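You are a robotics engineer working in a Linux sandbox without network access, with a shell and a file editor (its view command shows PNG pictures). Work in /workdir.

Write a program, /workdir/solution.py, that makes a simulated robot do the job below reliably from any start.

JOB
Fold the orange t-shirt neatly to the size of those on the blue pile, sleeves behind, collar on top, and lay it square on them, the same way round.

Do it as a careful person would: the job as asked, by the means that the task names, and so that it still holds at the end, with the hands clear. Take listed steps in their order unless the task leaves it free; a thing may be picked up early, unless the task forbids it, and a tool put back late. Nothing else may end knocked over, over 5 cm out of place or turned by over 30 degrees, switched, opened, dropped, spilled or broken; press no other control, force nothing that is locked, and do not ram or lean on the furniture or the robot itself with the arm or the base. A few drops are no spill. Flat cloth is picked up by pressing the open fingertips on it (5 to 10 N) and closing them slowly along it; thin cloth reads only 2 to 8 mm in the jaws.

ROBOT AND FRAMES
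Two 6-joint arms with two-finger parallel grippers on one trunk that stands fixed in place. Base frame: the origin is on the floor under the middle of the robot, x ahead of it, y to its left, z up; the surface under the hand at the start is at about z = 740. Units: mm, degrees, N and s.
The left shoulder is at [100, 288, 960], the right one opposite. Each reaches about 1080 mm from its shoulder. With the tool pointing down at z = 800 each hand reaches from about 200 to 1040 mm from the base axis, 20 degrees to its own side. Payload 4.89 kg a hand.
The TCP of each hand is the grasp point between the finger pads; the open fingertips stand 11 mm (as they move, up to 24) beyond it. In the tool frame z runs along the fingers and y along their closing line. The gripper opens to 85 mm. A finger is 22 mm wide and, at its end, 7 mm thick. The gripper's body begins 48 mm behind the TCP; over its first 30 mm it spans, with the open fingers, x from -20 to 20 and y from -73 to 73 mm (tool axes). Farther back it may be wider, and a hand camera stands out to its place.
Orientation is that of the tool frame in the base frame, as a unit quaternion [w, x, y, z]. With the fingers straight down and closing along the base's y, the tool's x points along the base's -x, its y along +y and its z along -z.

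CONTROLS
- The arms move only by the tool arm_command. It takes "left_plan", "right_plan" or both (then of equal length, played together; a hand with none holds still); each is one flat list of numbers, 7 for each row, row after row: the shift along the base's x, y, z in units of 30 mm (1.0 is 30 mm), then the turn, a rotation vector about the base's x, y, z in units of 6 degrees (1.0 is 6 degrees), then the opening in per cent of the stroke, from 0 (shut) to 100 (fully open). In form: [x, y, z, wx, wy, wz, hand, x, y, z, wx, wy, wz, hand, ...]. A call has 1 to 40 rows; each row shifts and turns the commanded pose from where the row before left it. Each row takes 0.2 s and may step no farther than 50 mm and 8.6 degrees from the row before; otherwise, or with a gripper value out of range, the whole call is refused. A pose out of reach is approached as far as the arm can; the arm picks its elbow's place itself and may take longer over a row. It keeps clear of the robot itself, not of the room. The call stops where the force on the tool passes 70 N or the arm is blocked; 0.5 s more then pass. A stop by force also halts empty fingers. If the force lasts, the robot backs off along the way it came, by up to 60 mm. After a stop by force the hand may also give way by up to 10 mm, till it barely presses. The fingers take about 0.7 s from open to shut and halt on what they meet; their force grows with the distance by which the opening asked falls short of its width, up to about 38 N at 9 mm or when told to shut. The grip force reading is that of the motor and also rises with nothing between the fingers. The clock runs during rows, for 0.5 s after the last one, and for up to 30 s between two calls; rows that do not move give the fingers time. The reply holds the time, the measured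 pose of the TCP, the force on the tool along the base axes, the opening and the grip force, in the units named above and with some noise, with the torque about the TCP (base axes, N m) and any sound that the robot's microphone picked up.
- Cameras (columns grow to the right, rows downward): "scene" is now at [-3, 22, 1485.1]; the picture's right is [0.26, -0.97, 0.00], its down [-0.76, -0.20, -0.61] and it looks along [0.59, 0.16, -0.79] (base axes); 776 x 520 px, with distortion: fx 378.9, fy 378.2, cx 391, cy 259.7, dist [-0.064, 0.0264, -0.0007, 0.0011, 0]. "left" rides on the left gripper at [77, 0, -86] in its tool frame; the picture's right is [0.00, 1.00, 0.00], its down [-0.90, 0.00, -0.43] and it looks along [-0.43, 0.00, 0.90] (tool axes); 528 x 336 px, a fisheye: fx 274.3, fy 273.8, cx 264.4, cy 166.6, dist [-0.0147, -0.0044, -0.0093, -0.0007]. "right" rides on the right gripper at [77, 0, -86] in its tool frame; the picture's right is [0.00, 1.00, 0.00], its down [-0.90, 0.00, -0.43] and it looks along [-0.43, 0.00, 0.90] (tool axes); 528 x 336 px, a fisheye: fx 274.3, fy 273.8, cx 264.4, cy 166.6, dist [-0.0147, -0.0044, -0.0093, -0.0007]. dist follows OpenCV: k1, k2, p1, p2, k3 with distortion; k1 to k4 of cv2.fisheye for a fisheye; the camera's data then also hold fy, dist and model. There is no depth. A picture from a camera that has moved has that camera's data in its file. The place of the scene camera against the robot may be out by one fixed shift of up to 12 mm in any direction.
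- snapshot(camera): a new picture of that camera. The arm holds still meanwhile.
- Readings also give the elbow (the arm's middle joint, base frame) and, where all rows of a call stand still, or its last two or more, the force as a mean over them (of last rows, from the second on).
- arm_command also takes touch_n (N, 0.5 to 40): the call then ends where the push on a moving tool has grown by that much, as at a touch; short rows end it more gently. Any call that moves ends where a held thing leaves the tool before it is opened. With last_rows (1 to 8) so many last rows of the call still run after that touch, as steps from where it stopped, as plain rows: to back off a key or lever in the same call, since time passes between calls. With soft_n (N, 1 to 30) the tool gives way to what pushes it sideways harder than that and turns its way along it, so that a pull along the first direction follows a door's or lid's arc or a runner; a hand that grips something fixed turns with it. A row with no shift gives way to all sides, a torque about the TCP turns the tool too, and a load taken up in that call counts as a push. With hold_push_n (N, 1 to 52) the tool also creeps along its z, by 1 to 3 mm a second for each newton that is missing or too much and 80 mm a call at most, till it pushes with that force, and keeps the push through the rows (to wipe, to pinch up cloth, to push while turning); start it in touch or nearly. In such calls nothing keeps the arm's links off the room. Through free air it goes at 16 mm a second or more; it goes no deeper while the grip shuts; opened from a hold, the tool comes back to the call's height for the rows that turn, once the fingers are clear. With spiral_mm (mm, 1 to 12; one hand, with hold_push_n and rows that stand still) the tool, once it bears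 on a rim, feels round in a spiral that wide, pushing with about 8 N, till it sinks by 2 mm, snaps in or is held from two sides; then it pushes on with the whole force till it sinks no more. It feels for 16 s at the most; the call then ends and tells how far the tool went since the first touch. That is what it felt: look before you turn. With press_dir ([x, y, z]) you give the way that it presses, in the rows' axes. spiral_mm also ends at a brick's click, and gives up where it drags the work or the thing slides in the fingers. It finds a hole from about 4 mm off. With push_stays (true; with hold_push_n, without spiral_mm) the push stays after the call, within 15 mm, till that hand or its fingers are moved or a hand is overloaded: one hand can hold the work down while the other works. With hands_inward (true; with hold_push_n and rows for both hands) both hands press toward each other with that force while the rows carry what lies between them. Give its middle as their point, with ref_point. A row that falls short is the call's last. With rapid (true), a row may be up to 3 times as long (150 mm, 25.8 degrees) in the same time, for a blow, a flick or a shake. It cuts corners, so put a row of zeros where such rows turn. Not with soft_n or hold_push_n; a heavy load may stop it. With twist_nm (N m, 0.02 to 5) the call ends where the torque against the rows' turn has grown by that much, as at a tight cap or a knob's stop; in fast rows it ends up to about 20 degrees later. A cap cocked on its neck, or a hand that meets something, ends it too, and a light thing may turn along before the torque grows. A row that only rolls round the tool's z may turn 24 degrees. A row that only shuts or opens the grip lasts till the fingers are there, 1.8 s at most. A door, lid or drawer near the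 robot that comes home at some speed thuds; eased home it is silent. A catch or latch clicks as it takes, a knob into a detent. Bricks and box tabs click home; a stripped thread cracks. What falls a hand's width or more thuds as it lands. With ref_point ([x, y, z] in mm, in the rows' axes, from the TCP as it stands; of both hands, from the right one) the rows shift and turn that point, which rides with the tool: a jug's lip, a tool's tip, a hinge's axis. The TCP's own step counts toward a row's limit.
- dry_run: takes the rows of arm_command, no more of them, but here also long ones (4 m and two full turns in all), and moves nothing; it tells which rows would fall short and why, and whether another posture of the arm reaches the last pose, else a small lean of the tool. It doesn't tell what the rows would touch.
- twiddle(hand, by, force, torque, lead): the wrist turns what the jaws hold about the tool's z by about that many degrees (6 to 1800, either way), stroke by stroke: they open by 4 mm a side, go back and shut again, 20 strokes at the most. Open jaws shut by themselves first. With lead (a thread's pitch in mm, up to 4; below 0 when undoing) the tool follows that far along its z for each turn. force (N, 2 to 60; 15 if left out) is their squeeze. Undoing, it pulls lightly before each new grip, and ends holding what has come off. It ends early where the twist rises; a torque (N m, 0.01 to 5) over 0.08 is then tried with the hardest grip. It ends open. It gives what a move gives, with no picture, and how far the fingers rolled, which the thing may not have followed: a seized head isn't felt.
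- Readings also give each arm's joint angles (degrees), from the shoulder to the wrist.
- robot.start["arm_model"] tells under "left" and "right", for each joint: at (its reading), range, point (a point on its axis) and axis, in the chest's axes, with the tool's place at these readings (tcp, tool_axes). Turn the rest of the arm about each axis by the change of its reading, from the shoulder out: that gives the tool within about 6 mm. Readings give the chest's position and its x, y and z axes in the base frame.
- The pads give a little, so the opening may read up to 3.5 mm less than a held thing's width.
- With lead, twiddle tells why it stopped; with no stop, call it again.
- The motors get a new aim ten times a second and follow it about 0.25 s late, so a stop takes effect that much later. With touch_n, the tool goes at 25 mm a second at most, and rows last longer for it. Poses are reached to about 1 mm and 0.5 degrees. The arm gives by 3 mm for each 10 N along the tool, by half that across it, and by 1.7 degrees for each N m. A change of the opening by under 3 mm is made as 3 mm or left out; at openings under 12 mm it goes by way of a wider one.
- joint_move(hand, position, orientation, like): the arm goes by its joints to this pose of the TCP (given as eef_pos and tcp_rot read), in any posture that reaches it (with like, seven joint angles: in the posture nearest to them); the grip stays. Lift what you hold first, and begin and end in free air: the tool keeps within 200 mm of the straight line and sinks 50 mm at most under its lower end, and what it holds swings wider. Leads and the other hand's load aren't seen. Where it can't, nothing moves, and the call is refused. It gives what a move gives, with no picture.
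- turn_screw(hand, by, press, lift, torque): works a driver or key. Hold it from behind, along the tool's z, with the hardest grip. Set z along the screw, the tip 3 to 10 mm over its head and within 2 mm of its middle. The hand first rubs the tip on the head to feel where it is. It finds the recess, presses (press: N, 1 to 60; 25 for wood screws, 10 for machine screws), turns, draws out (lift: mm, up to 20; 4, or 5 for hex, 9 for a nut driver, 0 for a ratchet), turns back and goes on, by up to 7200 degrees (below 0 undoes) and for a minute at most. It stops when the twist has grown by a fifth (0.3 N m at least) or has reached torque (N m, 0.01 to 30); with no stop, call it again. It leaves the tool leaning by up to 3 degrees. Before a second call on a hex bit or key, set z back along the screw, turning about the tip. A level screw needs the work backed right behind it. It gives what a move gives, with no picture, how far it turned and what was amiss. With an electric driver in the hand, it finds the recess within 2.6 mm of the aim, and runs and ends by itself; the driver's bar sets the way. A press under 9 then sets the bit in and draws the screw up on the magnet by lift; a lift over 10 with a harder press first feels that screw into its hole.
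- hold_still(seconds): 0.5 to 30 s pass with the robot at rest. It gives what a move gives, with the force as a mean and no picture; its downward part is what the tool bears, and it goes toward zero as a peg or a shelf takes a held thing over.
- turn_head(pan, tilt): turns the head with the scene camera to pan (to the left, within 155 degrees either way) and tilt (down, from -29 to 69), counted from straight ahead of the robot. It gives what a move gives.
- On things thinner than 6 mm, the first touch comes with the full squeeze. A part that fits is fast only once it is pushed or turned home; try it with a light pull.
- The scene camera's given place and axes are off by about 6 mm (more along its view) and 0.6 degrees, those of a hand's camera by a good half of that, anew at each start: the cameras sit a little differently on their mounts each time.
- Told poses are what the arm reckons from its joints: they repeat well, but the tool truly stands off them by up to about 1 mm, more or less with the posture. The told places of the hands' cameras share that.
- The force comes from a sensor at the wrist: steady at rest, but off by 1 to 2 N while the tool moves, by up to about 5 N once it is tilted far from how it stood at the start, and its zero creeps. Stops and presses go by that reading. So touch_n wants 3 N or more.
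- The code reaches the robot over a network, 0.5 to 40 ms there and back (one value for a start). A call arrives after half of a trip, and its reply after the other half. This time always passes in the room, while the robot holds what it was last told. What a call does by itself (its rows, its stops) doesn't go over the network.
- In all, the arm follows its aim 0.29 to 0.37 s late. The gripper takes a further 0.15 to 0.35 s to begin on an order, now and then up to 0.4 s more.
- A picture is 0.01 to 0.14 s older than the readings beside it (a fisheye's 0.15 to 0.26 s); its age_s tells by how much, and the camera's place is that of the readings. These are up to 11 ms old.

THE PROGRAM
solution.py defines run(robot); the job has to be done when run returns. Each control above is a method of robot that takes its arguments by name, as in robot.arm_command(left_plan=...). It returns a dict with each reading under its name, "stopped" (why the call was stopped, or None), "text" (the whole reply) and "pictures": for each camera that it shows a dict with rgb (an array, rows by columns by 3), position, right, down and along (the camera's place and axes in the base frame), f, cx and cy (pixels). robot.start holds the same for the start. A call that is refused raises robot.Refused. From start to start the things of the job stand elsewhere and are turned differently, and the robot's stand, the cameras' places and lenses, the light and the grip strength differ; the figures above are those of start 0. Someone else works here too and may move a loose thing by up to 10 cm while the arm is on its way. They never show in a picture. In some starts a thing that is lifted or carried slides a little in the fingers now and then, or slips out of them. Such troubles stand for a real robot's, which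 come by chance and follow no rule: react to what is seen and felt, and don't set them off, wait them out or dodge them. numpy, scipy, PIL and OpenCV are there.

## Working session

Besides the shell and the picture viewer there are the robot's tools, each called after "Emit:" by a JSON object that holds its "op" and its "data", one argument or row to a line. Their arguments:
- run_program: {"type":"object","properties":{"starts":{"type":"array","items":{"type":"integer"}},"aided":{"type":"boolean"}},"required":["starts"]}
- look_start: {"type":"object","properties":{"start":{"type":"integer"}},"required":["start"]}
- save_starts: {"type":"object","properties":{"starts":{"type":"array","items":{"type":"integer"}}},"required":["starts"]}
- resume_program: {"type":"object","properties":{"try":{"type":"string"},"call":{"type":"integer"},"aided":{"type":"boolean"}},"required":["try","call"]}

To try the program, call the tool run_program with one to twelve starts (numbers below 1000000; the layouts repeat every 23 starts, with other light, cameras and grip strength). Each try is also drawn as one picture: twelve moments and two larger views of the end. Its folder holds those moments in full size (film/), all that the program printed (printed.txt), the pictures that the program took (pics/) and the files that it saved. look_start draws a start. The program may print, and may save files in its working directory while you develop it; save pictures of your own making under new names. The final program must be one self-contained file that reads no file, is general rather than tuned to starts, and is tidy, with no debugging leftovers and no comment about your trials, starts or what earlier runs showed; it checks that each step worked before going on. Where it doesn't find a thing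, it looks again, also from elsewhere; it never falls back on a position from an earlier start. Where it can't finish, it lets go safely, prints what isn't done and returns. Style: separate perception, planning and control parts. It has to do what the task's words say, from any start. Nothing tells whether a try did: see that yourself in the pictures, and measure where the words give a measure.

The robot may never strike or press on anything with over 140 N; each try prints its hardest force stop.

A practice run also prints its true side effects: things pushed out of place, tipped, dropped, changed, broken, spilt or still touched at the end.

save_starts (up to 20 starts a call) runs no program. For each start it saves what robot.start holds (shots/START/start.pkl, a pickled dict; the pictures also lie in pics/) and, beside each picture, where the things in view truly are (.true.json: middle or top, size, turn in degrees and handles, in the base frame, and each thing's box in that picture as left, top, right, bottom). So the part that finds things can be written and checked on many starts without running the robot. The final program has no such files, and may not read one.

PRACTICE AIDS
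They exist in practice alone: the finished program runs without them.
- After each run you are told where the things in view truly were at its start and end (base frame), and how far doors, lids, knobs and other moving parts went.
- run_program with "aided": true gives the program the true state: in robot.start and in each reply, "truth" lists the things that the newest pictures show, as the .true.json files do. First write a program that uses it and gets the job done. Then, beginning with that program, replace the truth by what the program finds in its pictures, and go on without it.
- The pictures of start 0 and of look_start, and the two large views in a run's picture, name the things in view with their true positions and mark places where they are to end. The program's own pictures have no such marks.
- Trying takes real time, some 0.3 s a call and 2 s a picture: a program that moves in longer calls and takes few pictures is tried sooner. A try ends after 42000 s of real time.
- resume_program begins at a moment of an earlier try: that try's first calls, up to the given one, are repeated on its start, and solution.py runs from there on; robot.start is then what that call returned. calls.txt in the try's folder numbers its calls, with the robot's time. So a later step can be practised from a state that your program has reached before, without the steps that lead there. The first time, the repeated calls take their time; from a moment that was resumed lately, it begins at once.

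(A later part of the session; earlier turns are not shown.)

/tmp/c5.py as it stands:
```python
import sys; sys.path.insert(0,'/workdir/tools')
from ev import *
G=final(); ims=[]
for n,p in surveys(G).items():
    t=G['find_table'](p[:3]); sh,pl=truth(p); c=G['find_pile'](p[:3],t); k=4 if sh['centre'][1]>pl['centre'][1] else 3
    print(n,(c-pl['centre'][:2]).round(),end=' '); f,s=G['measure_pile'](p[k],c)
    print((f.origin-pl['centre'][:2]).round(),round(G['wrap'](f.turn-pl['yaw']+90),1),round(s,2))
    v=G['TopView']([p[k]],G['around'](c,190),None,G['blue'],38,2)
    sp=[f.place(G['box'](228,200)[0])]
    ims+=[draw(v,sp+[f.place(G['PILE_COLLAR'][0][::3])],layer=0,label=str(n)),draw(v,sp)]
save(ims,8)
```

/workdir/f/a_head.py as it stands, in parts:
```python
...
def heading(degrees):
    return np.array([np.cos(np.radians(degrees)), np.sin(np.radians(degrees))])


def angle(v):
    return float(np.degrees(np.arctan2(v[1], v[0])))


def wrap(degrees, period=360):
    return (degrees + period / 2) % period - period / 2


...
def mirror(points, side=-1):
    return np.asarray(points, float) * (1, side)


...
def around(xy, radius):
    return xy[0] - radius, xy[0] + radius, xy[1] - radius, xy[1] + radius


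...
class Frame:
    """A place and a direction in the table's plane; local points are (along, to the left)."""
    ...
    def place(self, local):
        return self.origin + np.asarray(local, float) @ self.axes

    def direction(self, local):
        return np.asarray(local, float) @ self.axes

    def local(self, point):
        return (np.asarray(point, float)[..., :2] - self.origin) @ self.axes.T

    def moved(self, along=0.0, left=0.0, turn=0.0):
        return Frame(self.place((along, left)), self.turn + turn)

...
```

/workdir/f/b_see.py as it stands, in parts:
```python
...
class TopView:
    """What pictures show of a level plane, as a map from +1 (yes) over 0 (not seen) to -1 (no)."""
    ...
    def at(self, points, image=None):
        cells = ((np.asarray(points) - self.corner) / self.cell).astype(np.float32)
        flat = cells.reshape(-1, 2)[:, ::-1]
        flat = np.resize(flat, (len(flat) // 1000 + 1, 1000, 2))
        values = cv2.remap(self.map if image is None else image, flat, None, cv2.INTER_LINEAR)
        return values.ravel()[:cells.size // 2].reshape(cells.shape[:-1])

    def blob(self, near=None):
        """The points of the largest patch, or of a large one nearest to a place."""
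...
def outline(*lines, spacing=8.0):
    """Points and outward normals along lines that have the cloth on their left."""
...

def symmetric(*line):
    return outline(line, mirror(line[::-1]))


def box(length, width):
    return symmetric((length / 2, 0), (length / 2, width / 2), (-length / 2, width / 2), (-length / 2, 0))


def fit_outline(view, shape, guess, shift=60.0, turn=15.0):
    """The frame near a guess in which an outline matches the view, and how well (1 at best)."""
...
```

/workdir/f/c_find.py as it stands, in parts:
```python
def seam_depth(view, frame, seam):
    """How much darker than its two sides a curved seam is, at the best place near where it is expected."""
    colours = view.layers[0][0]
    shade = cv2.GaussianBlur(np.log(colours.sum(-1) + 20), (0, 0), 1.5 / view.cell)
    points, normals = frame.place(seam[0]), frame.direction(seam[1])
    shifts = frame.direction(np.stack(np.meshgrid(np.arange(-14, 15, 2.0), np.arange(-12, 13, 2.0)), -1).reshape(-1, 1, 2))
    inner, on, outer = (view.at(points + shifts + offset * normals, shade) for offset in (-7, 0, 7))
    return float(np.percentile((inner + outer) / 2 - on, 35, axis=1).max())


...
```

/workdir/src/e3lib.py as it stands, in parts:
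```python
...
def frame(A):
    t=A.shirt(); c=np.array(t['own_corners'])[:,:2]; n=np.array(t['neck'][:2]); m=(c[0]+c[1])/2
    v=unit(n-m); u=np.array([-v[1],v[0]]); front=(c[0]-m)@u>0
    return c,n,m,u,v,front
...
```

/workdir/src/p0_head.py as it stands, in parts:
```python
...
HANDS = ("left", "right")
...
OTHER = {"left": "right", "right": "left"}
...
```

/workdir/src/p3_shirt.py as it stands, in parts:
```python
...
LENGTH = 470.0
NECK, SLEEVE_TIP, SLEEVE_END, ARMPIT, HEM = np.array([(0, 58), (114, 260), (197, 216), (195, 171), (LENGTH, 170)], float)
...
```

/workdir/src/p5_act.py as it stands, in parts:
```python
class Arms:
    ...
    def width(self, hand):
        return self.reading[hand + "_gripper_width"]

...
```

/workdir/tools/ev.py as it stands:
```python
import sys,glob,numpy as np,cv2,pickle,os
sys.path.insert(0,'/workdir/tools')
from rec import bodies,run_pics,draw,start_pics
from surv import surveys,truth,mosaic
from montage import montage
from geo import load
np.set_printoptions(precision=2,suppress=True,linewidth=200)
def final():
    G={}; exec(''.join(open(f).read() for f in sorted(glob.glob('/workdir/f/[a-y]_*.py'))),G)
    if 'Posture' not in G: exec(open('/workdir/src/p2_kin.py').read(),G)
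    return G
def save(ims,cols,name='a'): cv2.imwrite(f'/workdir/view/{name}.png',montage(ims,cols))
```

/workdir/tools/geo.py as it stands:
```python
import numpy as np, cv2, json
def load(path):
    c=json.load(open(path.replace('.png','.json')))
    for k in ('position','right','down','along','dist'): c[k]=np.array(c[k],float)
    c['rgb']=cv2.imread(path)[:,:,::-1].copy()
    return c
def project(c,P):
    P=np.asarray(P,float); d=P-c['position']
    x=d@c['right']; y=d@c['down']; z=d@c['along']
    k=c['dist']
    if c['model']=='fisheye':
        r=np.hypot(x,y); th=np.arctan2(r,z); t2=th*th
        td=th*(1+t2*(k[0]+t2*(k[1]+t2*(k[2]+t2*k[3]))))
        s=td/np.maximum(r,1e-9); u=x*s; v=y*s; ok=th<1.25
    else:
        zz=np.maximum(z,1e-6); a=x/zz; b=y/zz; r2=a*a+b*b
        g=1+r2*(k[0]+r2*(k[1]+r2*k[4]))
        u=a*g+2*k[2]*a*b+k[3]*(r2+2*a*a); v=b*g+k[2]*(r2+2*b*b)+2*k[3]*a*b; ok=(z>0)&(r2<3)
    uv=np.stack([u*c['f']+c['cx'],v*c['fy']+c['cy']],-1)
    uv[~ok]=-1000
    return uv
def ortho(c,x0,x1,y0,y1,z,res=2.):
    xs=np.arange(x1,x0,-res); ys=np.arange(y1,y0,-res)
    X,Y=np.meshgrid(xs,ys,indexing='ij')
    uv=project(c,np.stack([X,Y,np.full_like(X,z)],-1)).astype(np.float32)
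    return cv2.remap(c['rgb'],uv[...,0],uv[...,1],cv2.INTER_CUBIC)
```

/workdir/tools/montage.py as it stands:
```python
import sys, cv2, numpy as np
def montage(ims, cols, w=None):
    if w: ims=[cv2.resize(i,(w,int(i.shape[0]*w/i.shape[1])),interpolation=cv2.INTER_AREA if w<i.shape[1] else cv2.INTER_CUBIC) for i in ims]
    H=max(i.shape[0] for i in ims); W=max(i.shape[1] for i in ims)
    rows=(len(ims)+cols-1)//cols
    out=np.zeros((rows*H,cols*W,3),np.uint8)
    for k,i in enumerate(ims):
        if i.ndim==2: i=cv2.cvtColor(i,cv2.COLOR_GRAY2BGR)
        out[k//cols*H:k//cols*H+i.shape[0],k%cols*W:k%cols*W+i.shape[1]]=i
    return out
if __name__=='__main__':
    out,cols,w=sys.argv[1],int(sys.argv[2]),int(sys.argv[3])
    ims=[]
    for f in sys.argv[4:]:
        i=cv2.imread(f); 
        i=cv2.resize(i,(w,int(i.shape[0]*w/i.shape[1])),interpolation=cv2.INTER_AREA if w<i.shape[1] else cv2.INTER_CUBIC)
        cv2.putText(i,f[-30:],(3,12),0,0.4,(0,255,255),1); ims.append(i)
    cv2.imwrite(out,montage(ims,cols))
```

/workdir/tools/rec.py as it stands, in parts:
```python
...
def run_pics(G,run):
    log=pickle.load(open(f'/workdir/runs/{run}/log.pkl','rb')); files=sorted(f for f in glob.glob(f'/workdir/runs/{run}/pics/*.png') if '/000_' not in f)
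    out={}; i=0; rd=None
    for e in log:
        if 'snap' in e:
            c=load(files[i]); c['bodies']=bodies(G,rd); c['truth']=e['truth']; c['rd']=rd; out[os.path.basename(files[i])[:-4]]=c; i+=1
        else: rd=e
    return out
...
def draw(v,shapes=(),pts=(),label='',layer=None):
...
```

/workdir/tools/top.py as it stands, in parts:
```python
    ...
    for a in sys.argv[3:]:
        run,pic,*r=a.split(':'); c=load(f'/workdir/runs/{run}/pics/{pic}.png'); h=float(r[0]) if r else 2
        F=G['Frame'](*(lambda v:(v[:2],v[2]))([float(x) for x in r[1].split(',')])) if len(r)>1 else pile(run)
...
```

View /workdir/view/a.png

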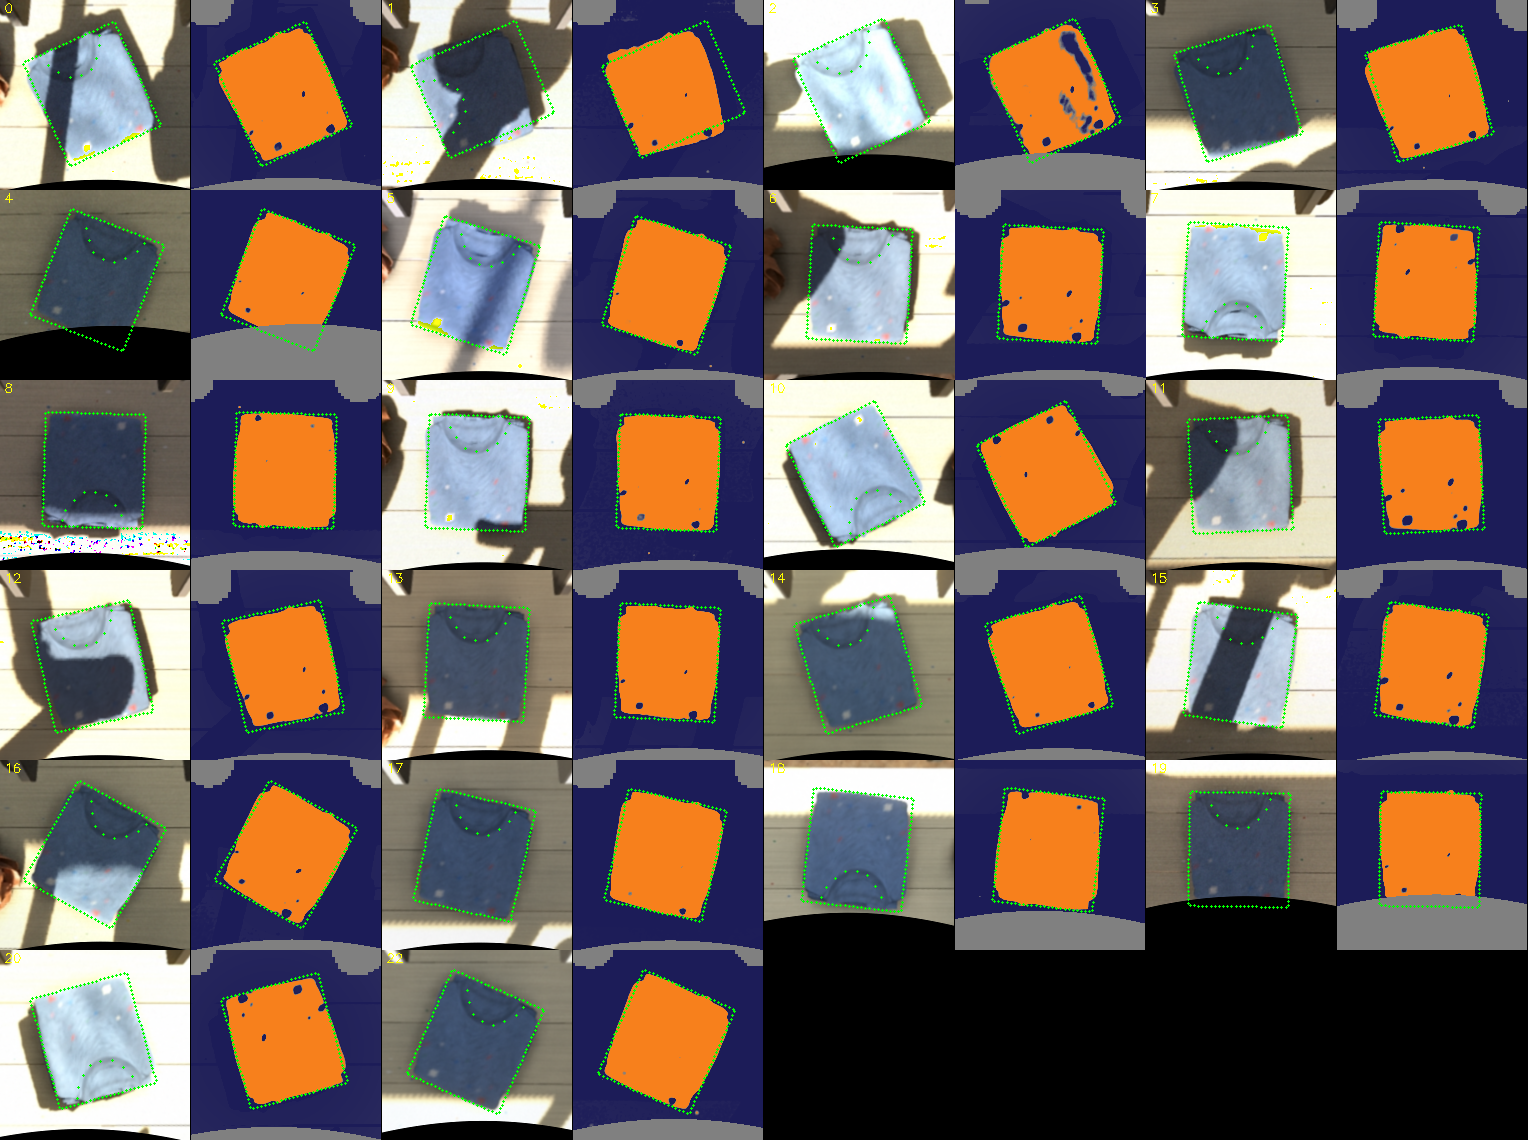

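```bash
cd /workdir && sed -i 's/np.percentile((inner + outer) \/ 2 - on, 35, axis=1)/np.percentile(np.minimum(inner, outer) - on, 40, axis=1)/' f/c_find.py && python3 /tmp/c5.py | cut -c1-120; for r in 005_start14 005_start15 006_start13 006_start5 007_start13; do echo $r; grep -E "^(diag|skirt|shoulders|half|c2|STOP|ABORT)|held" runs/$r/printed.txt | tr '\n' ';'; echo; ls runs/$r/pics/*.png | xargs -n1 basename | sed 's/.png//' | tr '\n' ' '; echo; done
```

```text
0 [-7. -8.] [-0.01 -0.    0.05 -0.01] [0.87 0.46 0.87 0.46] [-7. -4.] -1.8 0.87
1 [-8. -4.] [-0.01 -0.    0.04 -0.01] [0.82 0.54 0.82 0.54] [-7.  0.] -2.0 0.82
2 [-8.  5.] [-0.   -0.01  0.05 -0.  ] [0.81 0.49 0.81 0.49] [-1. -2.] -1.8 0.81
3 [-1. -9.] [-0.01 -0.    0.04 -0.01] [0.9  0.48 0.9  0.48] [ 1. -5.] -2.4 0.9
4 [-15.   7.] [-0.01  0.06  0.   -0.  ] [0.48 0.71 0.48 0.71] [-7.  2.] -0.2 0.71
5 [-4. -6.] [-0.01  0.06 -0.   -0.02] [0.45 0.9  0.45 0.9 ] [-6. -3.] -2.5 0.9
6 [-4. -0.] [ 0.    0.06 -0.01 -0.01] [0.46 0.84 0.46 0.84] [-3. -0.] -1.1 0.84
7 [-8. -4.] [-0.01 -0.01  0.    0.07] [0.48 0.84 0.48 0.84] [-3.  6.] -2.1 0.84
8 [-5. -1.] [-0.   -0.01 -0.    0.06] [0.45 0.9  0.45 0.9 ] [ 3. -0.] -0.7 0.9
9 [-1. -6.] [-0.    0.07 -0.   -0.01] [0.45 0.88 0.45 0.88] [ 2. -8.] -2.2 0.88
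10 [-11.   0.] [ 0.04 -0.01 -0.01 -0.  ] [0.89 0.45 0.89 0.45] [-11.   7.] -1.7 0.89
11 [-1. -3.] [-0.01 -0.    0.05 -0.  ] [0.83 0.47 0.83 0.47] [-1. -3.] -0.2 0.83
12 [ 6. -6.] [-0.01 -0.    0.06 -0.01] [0.81 0.49 0.81 0.49] [ 2. -1.] -2.8 0.81
13 [-6.  1.] [ 0.01  0.07 -0.   -0.01] [0.53 0.84 0.53 0.84] [-2.  1.] -1.0 0.84
14 [-5. -0.] [-0.01 -0.    0.07  0.  ] [0.88 0.45 0.88 0.45] [-6.  0.] -1.6 0.88
15 [-0.  1.] [-0.01  0.04 -0.01 -0.  ] [0.46 0.86 0.46 0.86] [-1.  1.] -1.5 0.86
16 [-5. -7.] [-0.01  0.07 -0.01 -0.03] [0.46 0.85 0.46 0.85] [-4. -8.] -0.8 0.85
17 [-3. -9.] [-0.    0.07 -0.   -0.01] [0.45 0.9  0.45 0.9 ] [-5. -5.] -1.6 0.9
18 [-12.  -1.] [ 0.   -0.01 -0.    0.07] [0.43 0.86 0.43 0.86] [-3.  1.] -1.3 0.86
19 [-13. -10.] [-0.01  0.    0.06  0.  ] [0.66 0.52 0.66 0.52] [-3. -8.] -2.0 0.66
20 [-9. -3.] [ 0.07 -0.01 -0.01 -0.01] [0.85 0.47 0.85 0.47] [-2. -0.] -1.6 0.85
22 [-9. -7.] [-0.    0.06  0.   -0.01] [0.44 0.89 0.44 0.89] [-4. -5.] -1.8 0.89
005_start14
   held distance 456.01668599850325 T 1.95;   held distance 466.75 T 4.75;   held distance 299.01941625997057 T 2.3;
000_left 000_right 000_scene 003_scene 004_left 005_right 008_left 013_left 015_scene 018_scene 019_right 021_right 025_right 027_scene 029_scene 031_scene 034_scene 035_left 036_right 038_left 039_right 043_left 044_right 046_scene 048_scene 050_scene 053_scene 054_left 055_right 057_left 058_right 062_left 063_right 065_scene 067_scene 069_scene 072_scene 073_left 074_right 076_left 077_right 081_left 082_right 084_scene 085_left 090_scene 091_right 094_scene 095_left 096_right 098_left 099_right 103_left 104_right 106_scene 107_left 111_scene 112_right 115_scene 116_left 117_right 119_scene 
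005_start15
   held distance 463.67612516612286 T 1.65;   held distance 465.55 T 5.15;   held distance 327.84787342225525 T 2.9000000000000004;
000_left 000_right 000_scene 003_scene 004_left 005_right 008_left 012_left 014_scene 017_scene 018_right 020_right 024_right 026_scene 028_scene 030_scene 033_scene 034_left 035_right 037_left 038_right 042_left 043_right 045_scene 047_scene 049_scene 053_scene 054_left 055_right 057_left 058_right 062_left 063_right 065_scene 067_scene 069_scene 072_scene 073_left 074_right 076_left 077_right 081_left 082_right 084_scene 085_left 090_scene 091_right 094_scene 095_left 096_right 098_left 099_right 103_left 104_right 106_scene 107_left 111_scene 112_right 115_scene 116_left 117_right 119_scene 
006_start13
   held 455 T 1.2;diag [570.88375078 302.7833655 ] -43.34384952065687 0.762800931930542;   held 440 T 1.8;skirt [964.97846149 -88.30132587] 157.80689061368028 0.26905742287635803;   held 305 T 0.2;shoulders [420.34289411 157.11921695] 0.2638336951280248 0.14753395318984985;half [449.90544642 104.53684323] -7.2821050439496355 0.09861985594034195;   held 181 T -0.4;
000_left 000_right 000_scene 003_left 004_right 005_scene 008_left 012_left 016_right 018_right 021_right 025_scene 030_right 031_scene 033_right 036_right 039_scene 044_left 045_right 046_scene 048_left 049_right 053_left 054_right 056_scene 058_left 059_right 060_scene 062_left 063_right 064_scene 069_left 070_right 071_scene 073_left 074_right 078_left 079_right 081_left 085_left 087_right 091_left 092_right 093_scene 095_left 096_right 099_left 100_right 103_scene 104_left 105_right 107_scene 110_right 111_scene 
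006_start5
   held 455 T 1.2;diag [521.84781797 409.80092612] -43.696878161510675 0.5854983329772949;   held 465 T 2.4;skirt [965.31320774 312.02927959] 184.48073490062237 0.15655475854873657;   held 300 T 0.1;shoulders [425.74234282 160.31299819] -10.338617089411937 0.09617342799901962;half [426.55908201 187.22727416] -6.78304788286242 0.03371647745370865;   held 164 T 0.2;
000_left 000_right 000_scene 003_left 004_right 005_scene 008_left 013_left 017_right 019_right 023_right 026_scene 031_right 032_scene 034_right 038_right 041_scene 046_left 047_right 048_scene 050_left 051_right 055_left 056_right 058_scene 060_left 061_right 062_scene 064_left 065_right 066_scene 071_left 072_right 073_scene 075_left 076_right 080_left 081_right 083_left 087_left 089_right 093_left 094_right 095_scene 097_left 098_right 102_left 103_right 105_scene 106_left 107_right 109_scene 112_right 113_scene 
007_start13
   held 430 T 1.9;diag [727.3906218  253.05425015] -143.72438908863137 0.7211898565292358;c2 [789.32029479 -24.00299232] [783. -15.];   held 490 T 2.6;skirt [992.7497313  127.53673894] 173.73640207573905 0.6994287967681885;   held 337 T 1.7;shoulders [464.07083998 105.98050159] -3.4123957827691154 0.6200597286224365;half [458.36886592 113.49244206] -6.90533432116132 0.42591509222984314;   held 183 T 0.0;
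000_left 000_right 000_scene 003_left 004_right 005_scene 008_left 012_left 016_right 018_right 022_right 024_scene 029_right 030_scene 032_right 035_right 040_scene 045_left 046_right 047_scene 049_left 050_right 054_left 055_right 061_scene 063_left 064_right 065_scene 067_left 068_right 069_scene 074_left 075_right 076_scene 078_left 079_right 082_left 083_right 086_left 089_left 092_right 095_left 096_right 097_scene 099_left 100_right 103_left 104_right 107_scene 108_left 109_right 111_scene 114_right 115_scene 
```

```bash
cd /workdir && cat > /tmp/c6.py <<'E'
import sys; sys.path.insert(0,'/workdir/tools')
from ev import *
G=final(); F=G['Frame']; ims=[]
def view(c,f,h=2,s=2.0,label=''):
    a,b=np.meshgrid(np.arange(-50,150,1/s),np.arange(-120,120,1/s),indexing='ij'); xy=f.place(np.stack([a,b],-1))
    px,_=G['project'](c,np.dstack([xy,np.full(a.shape,740.+h)]))
    im=cv2.remap(np.ascontiguousarray(c['rgb'][:,:,::-1]),px,None,cv2.INTER_CUBIC)
    for u in range(-400,401,50):
        for v in range(-400,401,50): cv2.circle(im,(int((v+120)*s),int((u+50)*s)),1,(0,160,0),-1)
    cv2.putText(im,label,(4,14),0,.5,(255,0,0)); return im
for run,pic,f in [('007_start5','046_left',F((850,205),178)),('007_start5','047_right',F((850,205),178)),('007_start5','055_left',F((371,147),6)),
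  ('007_start5','064_left',F((371,147),6)),('007_start5','065_right',F((371,147),6)),('007_start5','068_left',F((361,160),2)),
  ('007_start13','063_left',F((464,106),-3.4)),('007_start13','064_right',F((464,106),-3.4)),('007_start13','045_left',F((850,120),178))]:
    ims.append(view(load(f'/workdir/runs/{run}/pics/{pic}.png'),f,label=run+pic))
save(ims,3)
E
python3 /tmp/c6.py; python3 tools/montage.py view/b.png 3 528 runs/007_start5/pics/{046_left,047_right,048_scene,064_left,065_right,066_scene}.png runs/007_start13/pics/{045_left,046_right,047_scene}.png runs/005_start14/pics/{054_left,055_right,053_scene}.png
```

```text
(no output)
```

View /workdir/view/a.png

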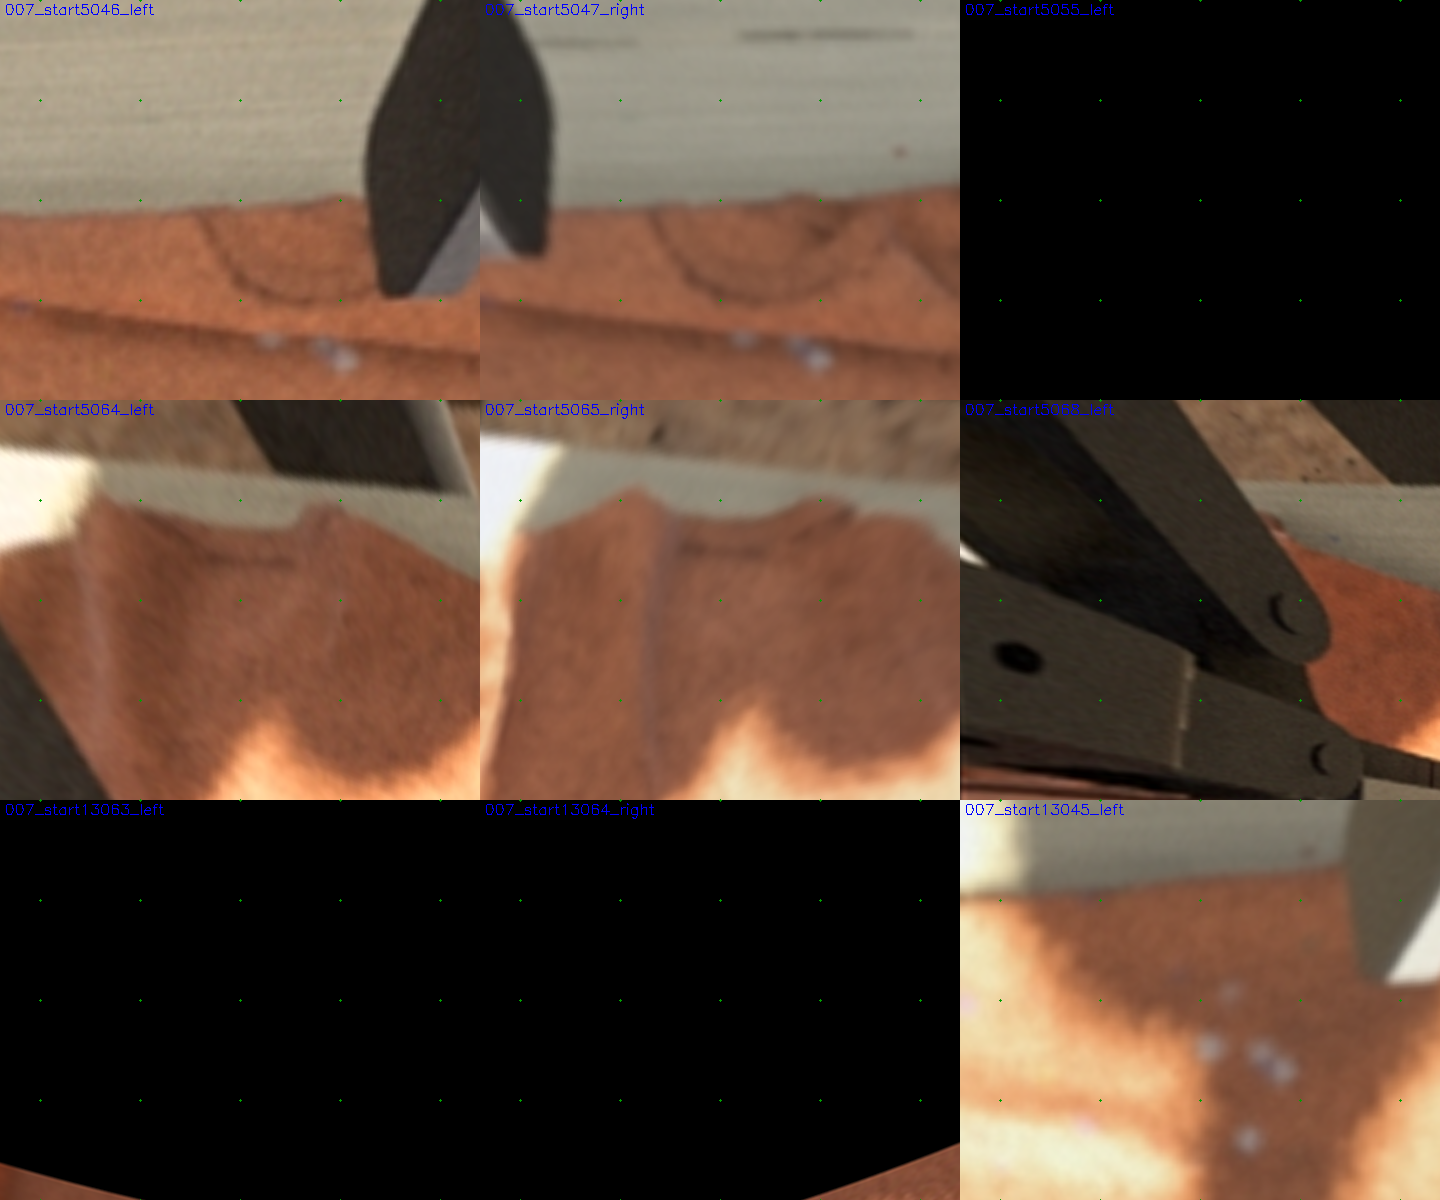

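View /workdir/view/b.png

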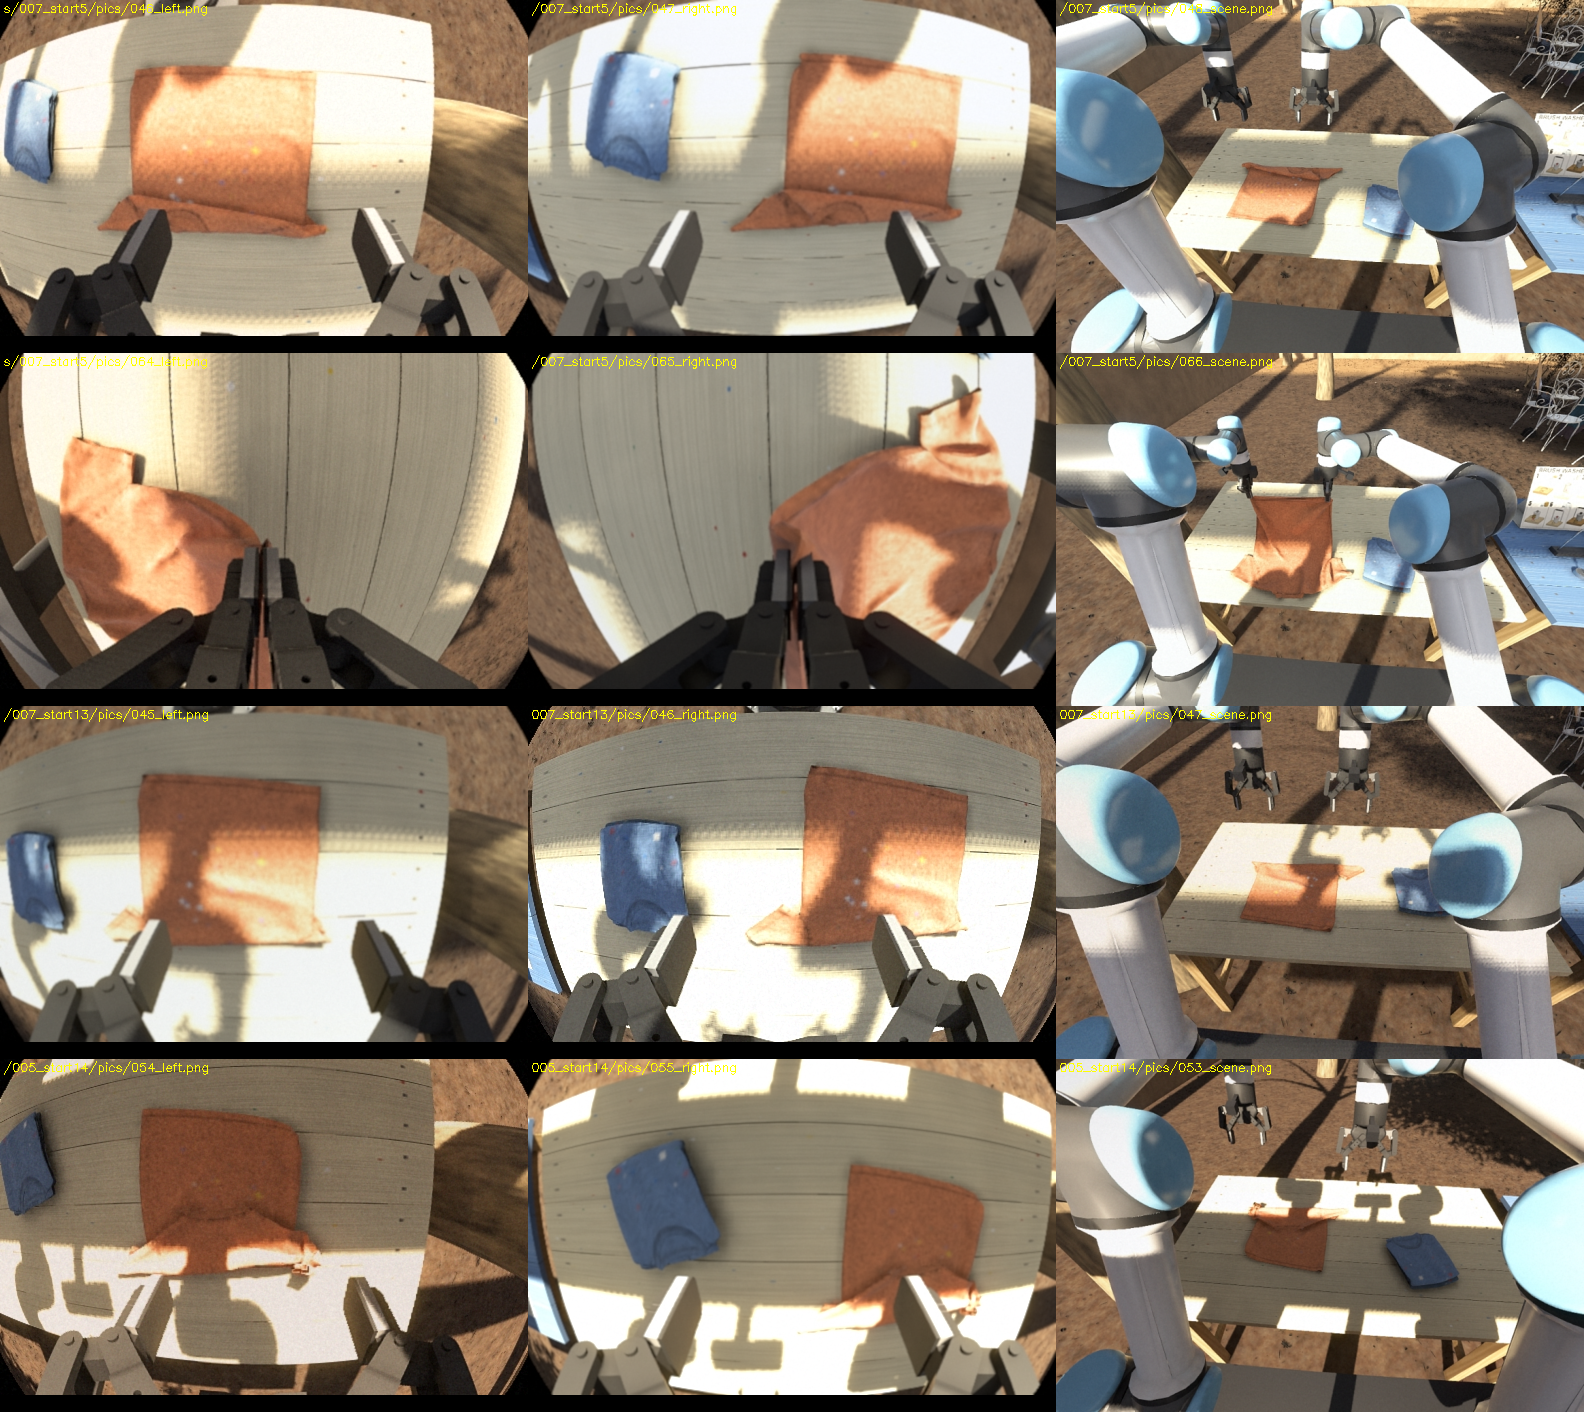

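```bash
cd /workdir && cat > /tmp/c7.py <<'E'
import sys; sys.path.insert(0,'/workdir/tools')
from ev import *
G=final(); F=G['Frame']; ims=[]
def view(c,f,h=2,s=2.0,label='',seam=None):
    a,b=np.meshgrid(np.arange(-50,150,1/s),np.arange(-120,120,1/s),indexing='ij'); xy=f.place(np.stack([a,b],-1))
    px,_=G['project'](c,np.dstack([xy,np.full(a.shape,740.+h)]))
    im=cv2.remap(np.ascontiguousarray(c['rgb'][:,:,::-1]),px,None,cv2.INTER_CUBIC)
    for u in range(-400,401,50):
        for v in range(-400,401,50): cv2.circle(im,(int((v+120)*s),int((u+50)*s)),1,(0,160,0),-1)
    for u,v in seam[0][::2]: cv2.circle(im,(int((v+120)*s),int((u+50)*s)),1,(255,0,0),-1)
    cv2.putText(im,label,(4,14),0,.5,(255,0,0)); return im
seam=G['symmetric']((20,62),(42,55),(60,42),(72,24),(77,0))
L=[('012_start5','132_right',F((660,-256),-196),50),('012_start5','145_right',F((815,-282),-192),50),('007_start5','115_right',F((705,-258),-193),45),('007_start13','114_right',F((845,-330),-182),45),
  ('007_start5','064_left',F((371,147),6),2),('007_start5','065_right',F((371,147),6),2),('007_start5','066_scene',F((371,147),6),2),
  ('007_start13','067_left',F((464,106),-3.4),2),('007_start13','068_right',F((464,106),-3.4),2),('007_start13','069_scene',F((464,106),-3.4),2),
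  ('007_start13','058_left',F((464,106),-3.4),2),('007_start13','059_right',F((464,106),-3.4),2)]
import re
for run,pic,f,h in L:
    if not os.path.exists(f'/workdir/runs/{run}/pics/{pic}.png'): continue
    c=load(f'/workdir/runs/{run}/pics/{pic}.png'); c['bodies']=[]
    v=G['TopView']([c],G['around'](f.origin,170),height=h,cell=1.5); d=G['seam_depth'](v,f,seam)
    ims.append(view(c,f,h,label=f'{run} {pic} {d:.3f}',seam=seam))
save(ims,4)
E
python3 /tmp/c7.py; grep -n snapshot runs/007_start13/calls.txt | sed -n 14,26p | cut -c1-100
```

```text
35:35 46.3 s snapshot
39:39 54.1 s snapshot
40:40 54.1 s snapshot
41:41 54.2 s snapshot
43:43 56.5 s snapshot
44:44 56.5 s snapshot
47:47 59.3 s snapshot
48:48 59.3 s snapshot
53:53 64.4 s snapshot
55:55 67.5 s snapshot
56:56 67.6 s snapshot
57:57 67.6 s snapshot
59:59 69.7 s snapshot
```

View /workdir/view/a.png

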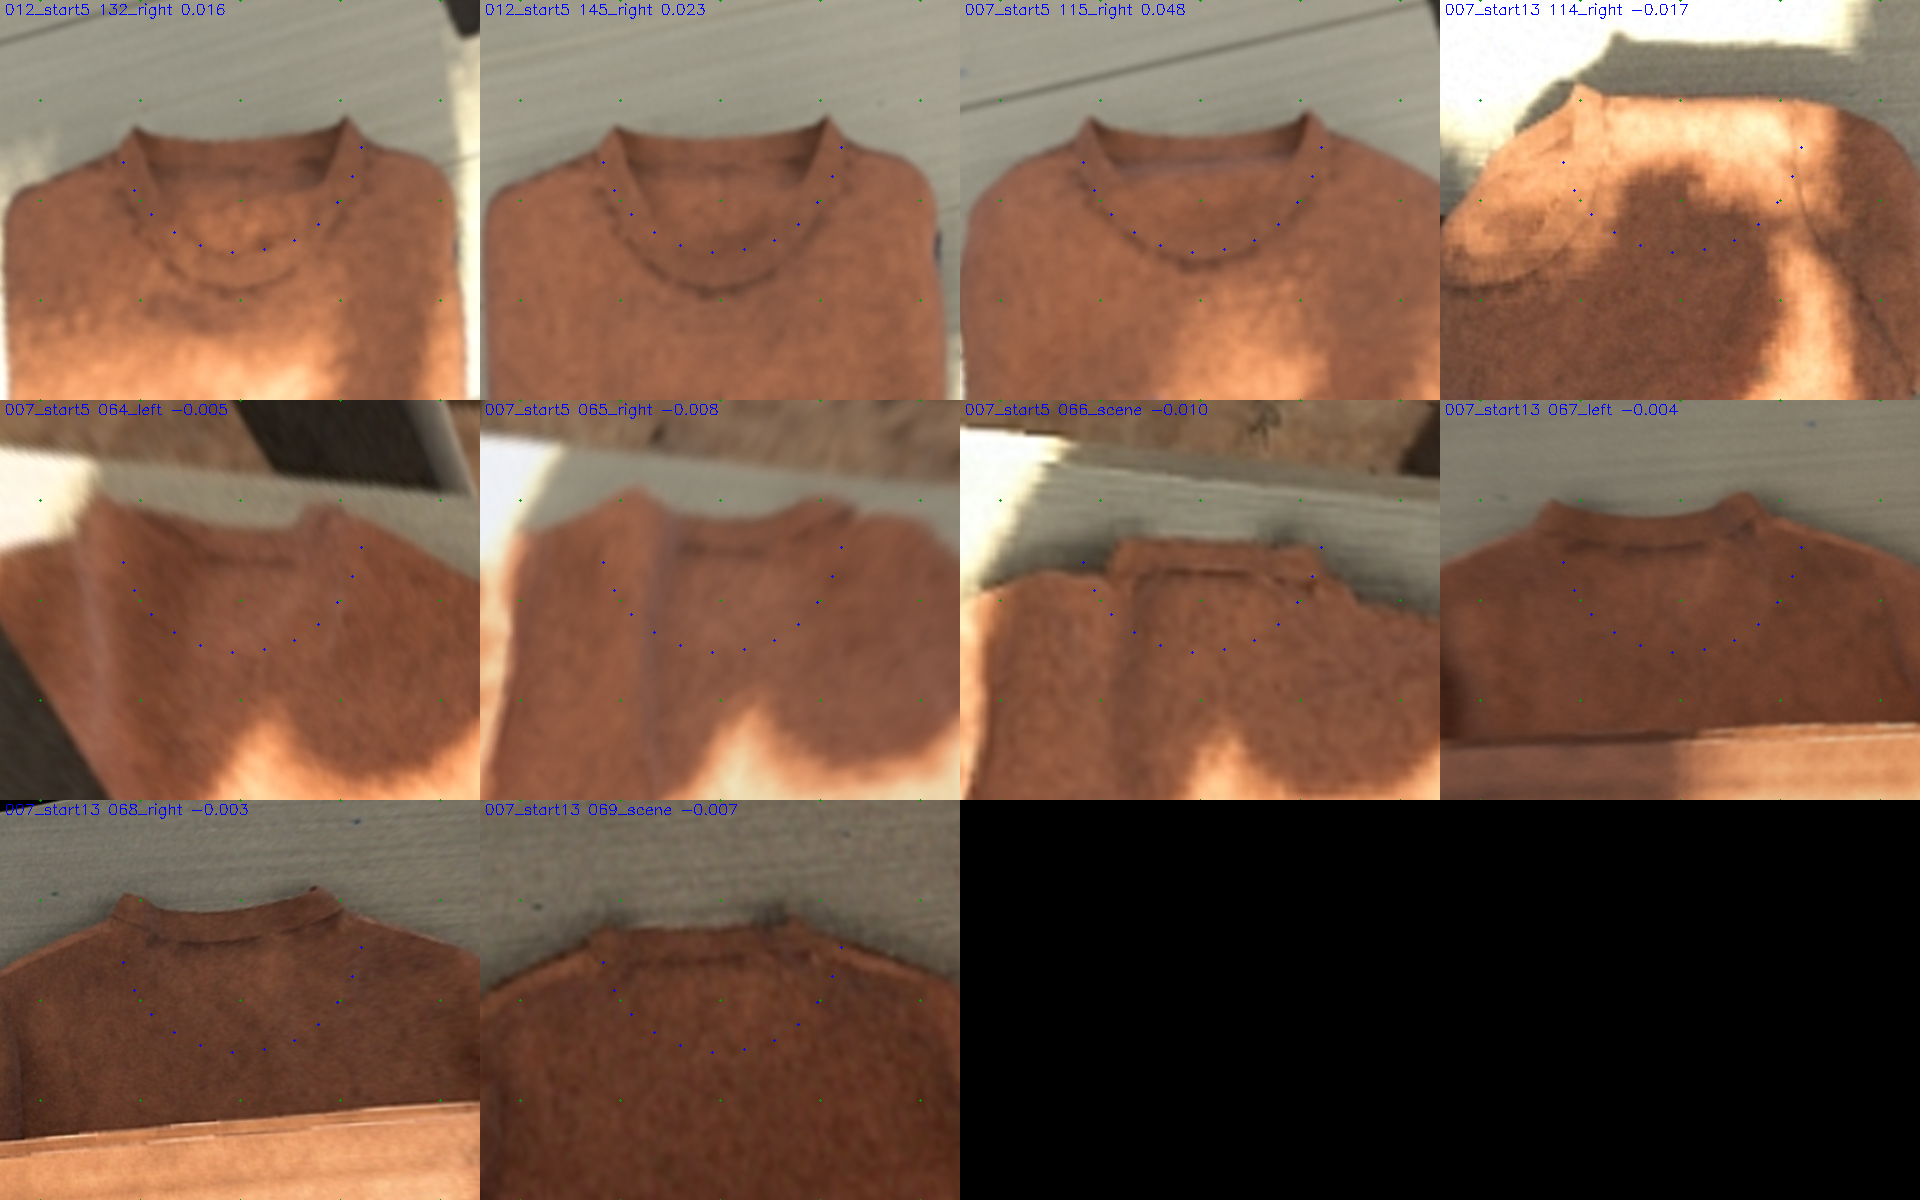

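```bash
cd /workdir && cat > f/c_find.py <<'E'
def seam_depth(view, frame, seam):
    """How much darker than both its sides a curved seam is, at the best place near where it is expected."""
    points, normals = frame.place(seam[0]), frame.direction(seam[1])
    shifts = frame.direction(np.stack(np.meshgrid(np.arange(-14, 15, 2.0), np.arange(-12, 13, 2.0)), -1).reshape(-1, 1, 2))
    depths = []
    for colours, _, _ in view.layers:
        shade = cv2.GaussianBlur(np.log(colours.sum(-1) + 20), (0, 0), 1.5 / view.cell)
        inner, on, outer = (view.at(points + shifts + offset * normals, shade) for offset in (-7, 0, 7))
        depths.append(np.percentile(np.minimum(inner, outer) - on, 40, axis=1).max())
    return float(max(depths))


def shows_front(view, shirt):
    """Whether the deep scoop of the collar's front lies on top."""
    return seam_depth(view, shirt, symmetric((24, 62), (45, 55), (63, 42), (75, 22), (80, 0))) > 0.014


def find_pile(pictures, table):
    """Roughly where the blue pile is, or None."""
    points = TopView(pictures, table, table, blue, PILE_HEIGHT, 4).blob()
    return points.mean(0) if len(points) * 4 ** 2 > 0.3 * PILE_LENGTH * PILE_WIDTH else None


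def measure_pile(picture, near, turn=None):
    """The pile's frame, or None if it is not seen clearly. Its collar tells the direction unless that is known."""
    view = TopView([picture], around(near, 270), None, blue, PILE_HEIGHT - 3, 1.5)
    points = view.blob(near)
    if len(points) < 500:
        return None
    middle, _, square = cv2.minAreaRect(points.astype(np.float32))
    turns = (square, square + 90) if turn is None else (turn + wrap(square - turn, 90),)
    pile, match = max((fit_outline(view, box(PILE_LENGTH, PILE_WIDTH), Frame(middle, t), 21, 7.5) for t in turns),
                      key=lambda fit: fit[1])
    if turn is None:
        collar = symmetric((-105, 62), (-85, 56), (-72, 48), (-64, 40), (-50, 30), (-44, 15), (-43, 0))
        lead = seam_depth(view, pile, collar) - seam_depth(view, pile.moved(turn=180), collar)
        if abs(lead) < 0.012:
            return None
        pile = pile.moved(turn=180 * (lead < 0))
    return pile if match > 0.5 else None


def find_sleeves(view, laid, ends):
    """Each hand's sleeve tip and the way it points, in a shirt that two hands have laid down by two corners.

    laid points the way the hands went and ends are their last places. They held both sleeves, or a sleeve
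    and the opposite corner of the hem. Returns None if the shirt looks like neither.
    """
    held = {hand: (ends[hand], laid.side(hand) * laid.axes[1]) for hand in HANDS}
    options = [(find_skirt(view, laid)[1], held)]
    for hand in HANDS:
        side = -laid.side(hand)
        sleeve, hem = mirror(SLEEVE_TIP, -side), mirror(HEM, side)
        turned = Frame((0, 0), angle(ends[OTHER[hand]] - ends[hand]) - angle(hem - sleeve))
        guess = Frame((ends["left"] + ends["right"]) / 2 - turned.place((sleeve + hem) / 2), turned.turn)
        line = [ARMPIT + (110, 0), ARMPIT, SLEEVE_END, SLEEVE_TIP, NECK, (12, 0), mirror(NECK), mirror(NECK + SLEEVE_TIP) / 2]
        shirt, match = fit_outline(view, outline(mirror(line, side)[::side]), guess, 60, 20)
        loose = shirt.place(mirror(SLEEVE_TIP, side)), shirt.direction(mirror(heading(100), side))
        options.append((match, {**held, OTHER[hand]: loose}))
    match, sleeves = max(options, key=lambda option: option[0])
    return sleeves if match > 0.45 else None


def find_skirt(view, laid):
    """The shirt's frame, from its lower half, after it was laid down by both sleeves; and how well that fits."""
    skirt = symmetric((LENGTH, 0), HEM, HEM - (170, 0))[0:2]
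    return fit_outline(view, skirt, laid.moved(SLEEVE_TIP[0], turn=180), 70, 15)


def extent(points, frame):
    """The frame moved to the middle of a patch, and the patch's length and width."""
    low, high = np.percentile(frame.local(points), (1.5, 98.5), axis=0)
    return frame.moved(*(low + high) / 2), (high - low) / 0.97


E
python3 - <<'E'
s=open('/workdir/f/b_see.py').read()
s=s.replace('''def symmetric(*line):
    return outline(line, mirror(line[::-1]))
''','''def symmetric(*line):
    """The outline of a line on a frame's left and of its mirror image."""
    return outline(line, mirror(line[::-1]))
''')
open('/workdir/f/b_see.py','w').write(s)
s=open('/workdir/f/c_find.py').read()
s=s.replace('''    skirt = symmetric((LENGTH, 0), HEM, HEM - (170, 0))[0:2]
    return fit_outline(view, skirt, laid''','''    return fit_outline(view, symmetric((LENGTH, 0), HEM, HEM - (170, 0)), laid''')
open('/workdir/f/c_find.py','w').write(s)
E
cat > /tmp/c8.py <<'E'
import sys; sys.path.insert(0,'/workdir/tools')
from ev import *
G=final(); F=G['Frame']; ims=[]
fo=G['fit_outline']; rec=[]
def spy(v,shape,*a):
    f,s=fo(v,shape,*a); rec.append((f.place(shape[0]),s)); return f,s
G['fit_outline']=spy
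def ends(run,n):
    log=pickle.load(open(f'/workdir/runs/{run}/log.pkl','rb')); e=[x for x in log[:n] if 'snap' not in x and x['left_eef_pos'][2]<790 and x['right_eef_pos'][2]<790][-1]
    return {h:np.array(e[h+'_eef_pos'][:2]) for h in ('left','right')}
for run,pic,n,turn in [('007_start5',['031_right'],25,180),('007_start13',['029_right'],23,180),('006_start5',['031_right'],25,0),('006_start13',['030_right'],24,0),
    ('007_start5',['046_left','047_right'],38,0),('007_start13',['045_left','046_right'],37,0),('006_start5',['046_left','047_right'],38,180),('006_start13',['044_left','045_right'],37,180)]:
    P=run_pics(G,run); e=ends(run,n); mid=(e['left']+e['right'])/2; pics=[P[p] for p in pic]
    table=(347,1157,-696,699) if run.endswith('t5') else (400,1200,-759,642)
    v=G['TopView'](pics,table,table); rec.clear()
    c=v.blob().mean(0); turn=0 if c[0]<mid[0] else 180
    r=G['find_sleeves'](v,F(mid,turn),e); sc=[round(s,2) for _,s in rec]; print(run,pic,turn,sc)
    ims.append(draw(v,[rec[int(np.argmax(sc))][0]],[p for p,_ in r.values()] if r else [],label=f'{run} {sc}')[:,60:560])
save(ims,3)
E
python3 /tmp/c8.py
```

```text
007_start5 ['031_right'] 180 [0.59, 0.47, 0.36]
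007_start13 ['029_right'] 180 [0.47, 0.77, 0.34]
006_start5 ['031_right'] 0 [0.42, 0.64, 0.27]
006_start13 ['030_right'] 0 [0.44, 0.81, 0.39]
007_start5 ['046_left', '047_right'] 0 [0.56, 0.48, 0.33]
007_start13 ['045_left', '046_right'] 0 [0.71, 0.5, 0.31]
006_start5 ['046_left', '047_right'] 0 [0.13, 0.2, 0.2]
006_start13 ['044_left', '045_right'] 0 [0.31, 0.48, 0.27]
```

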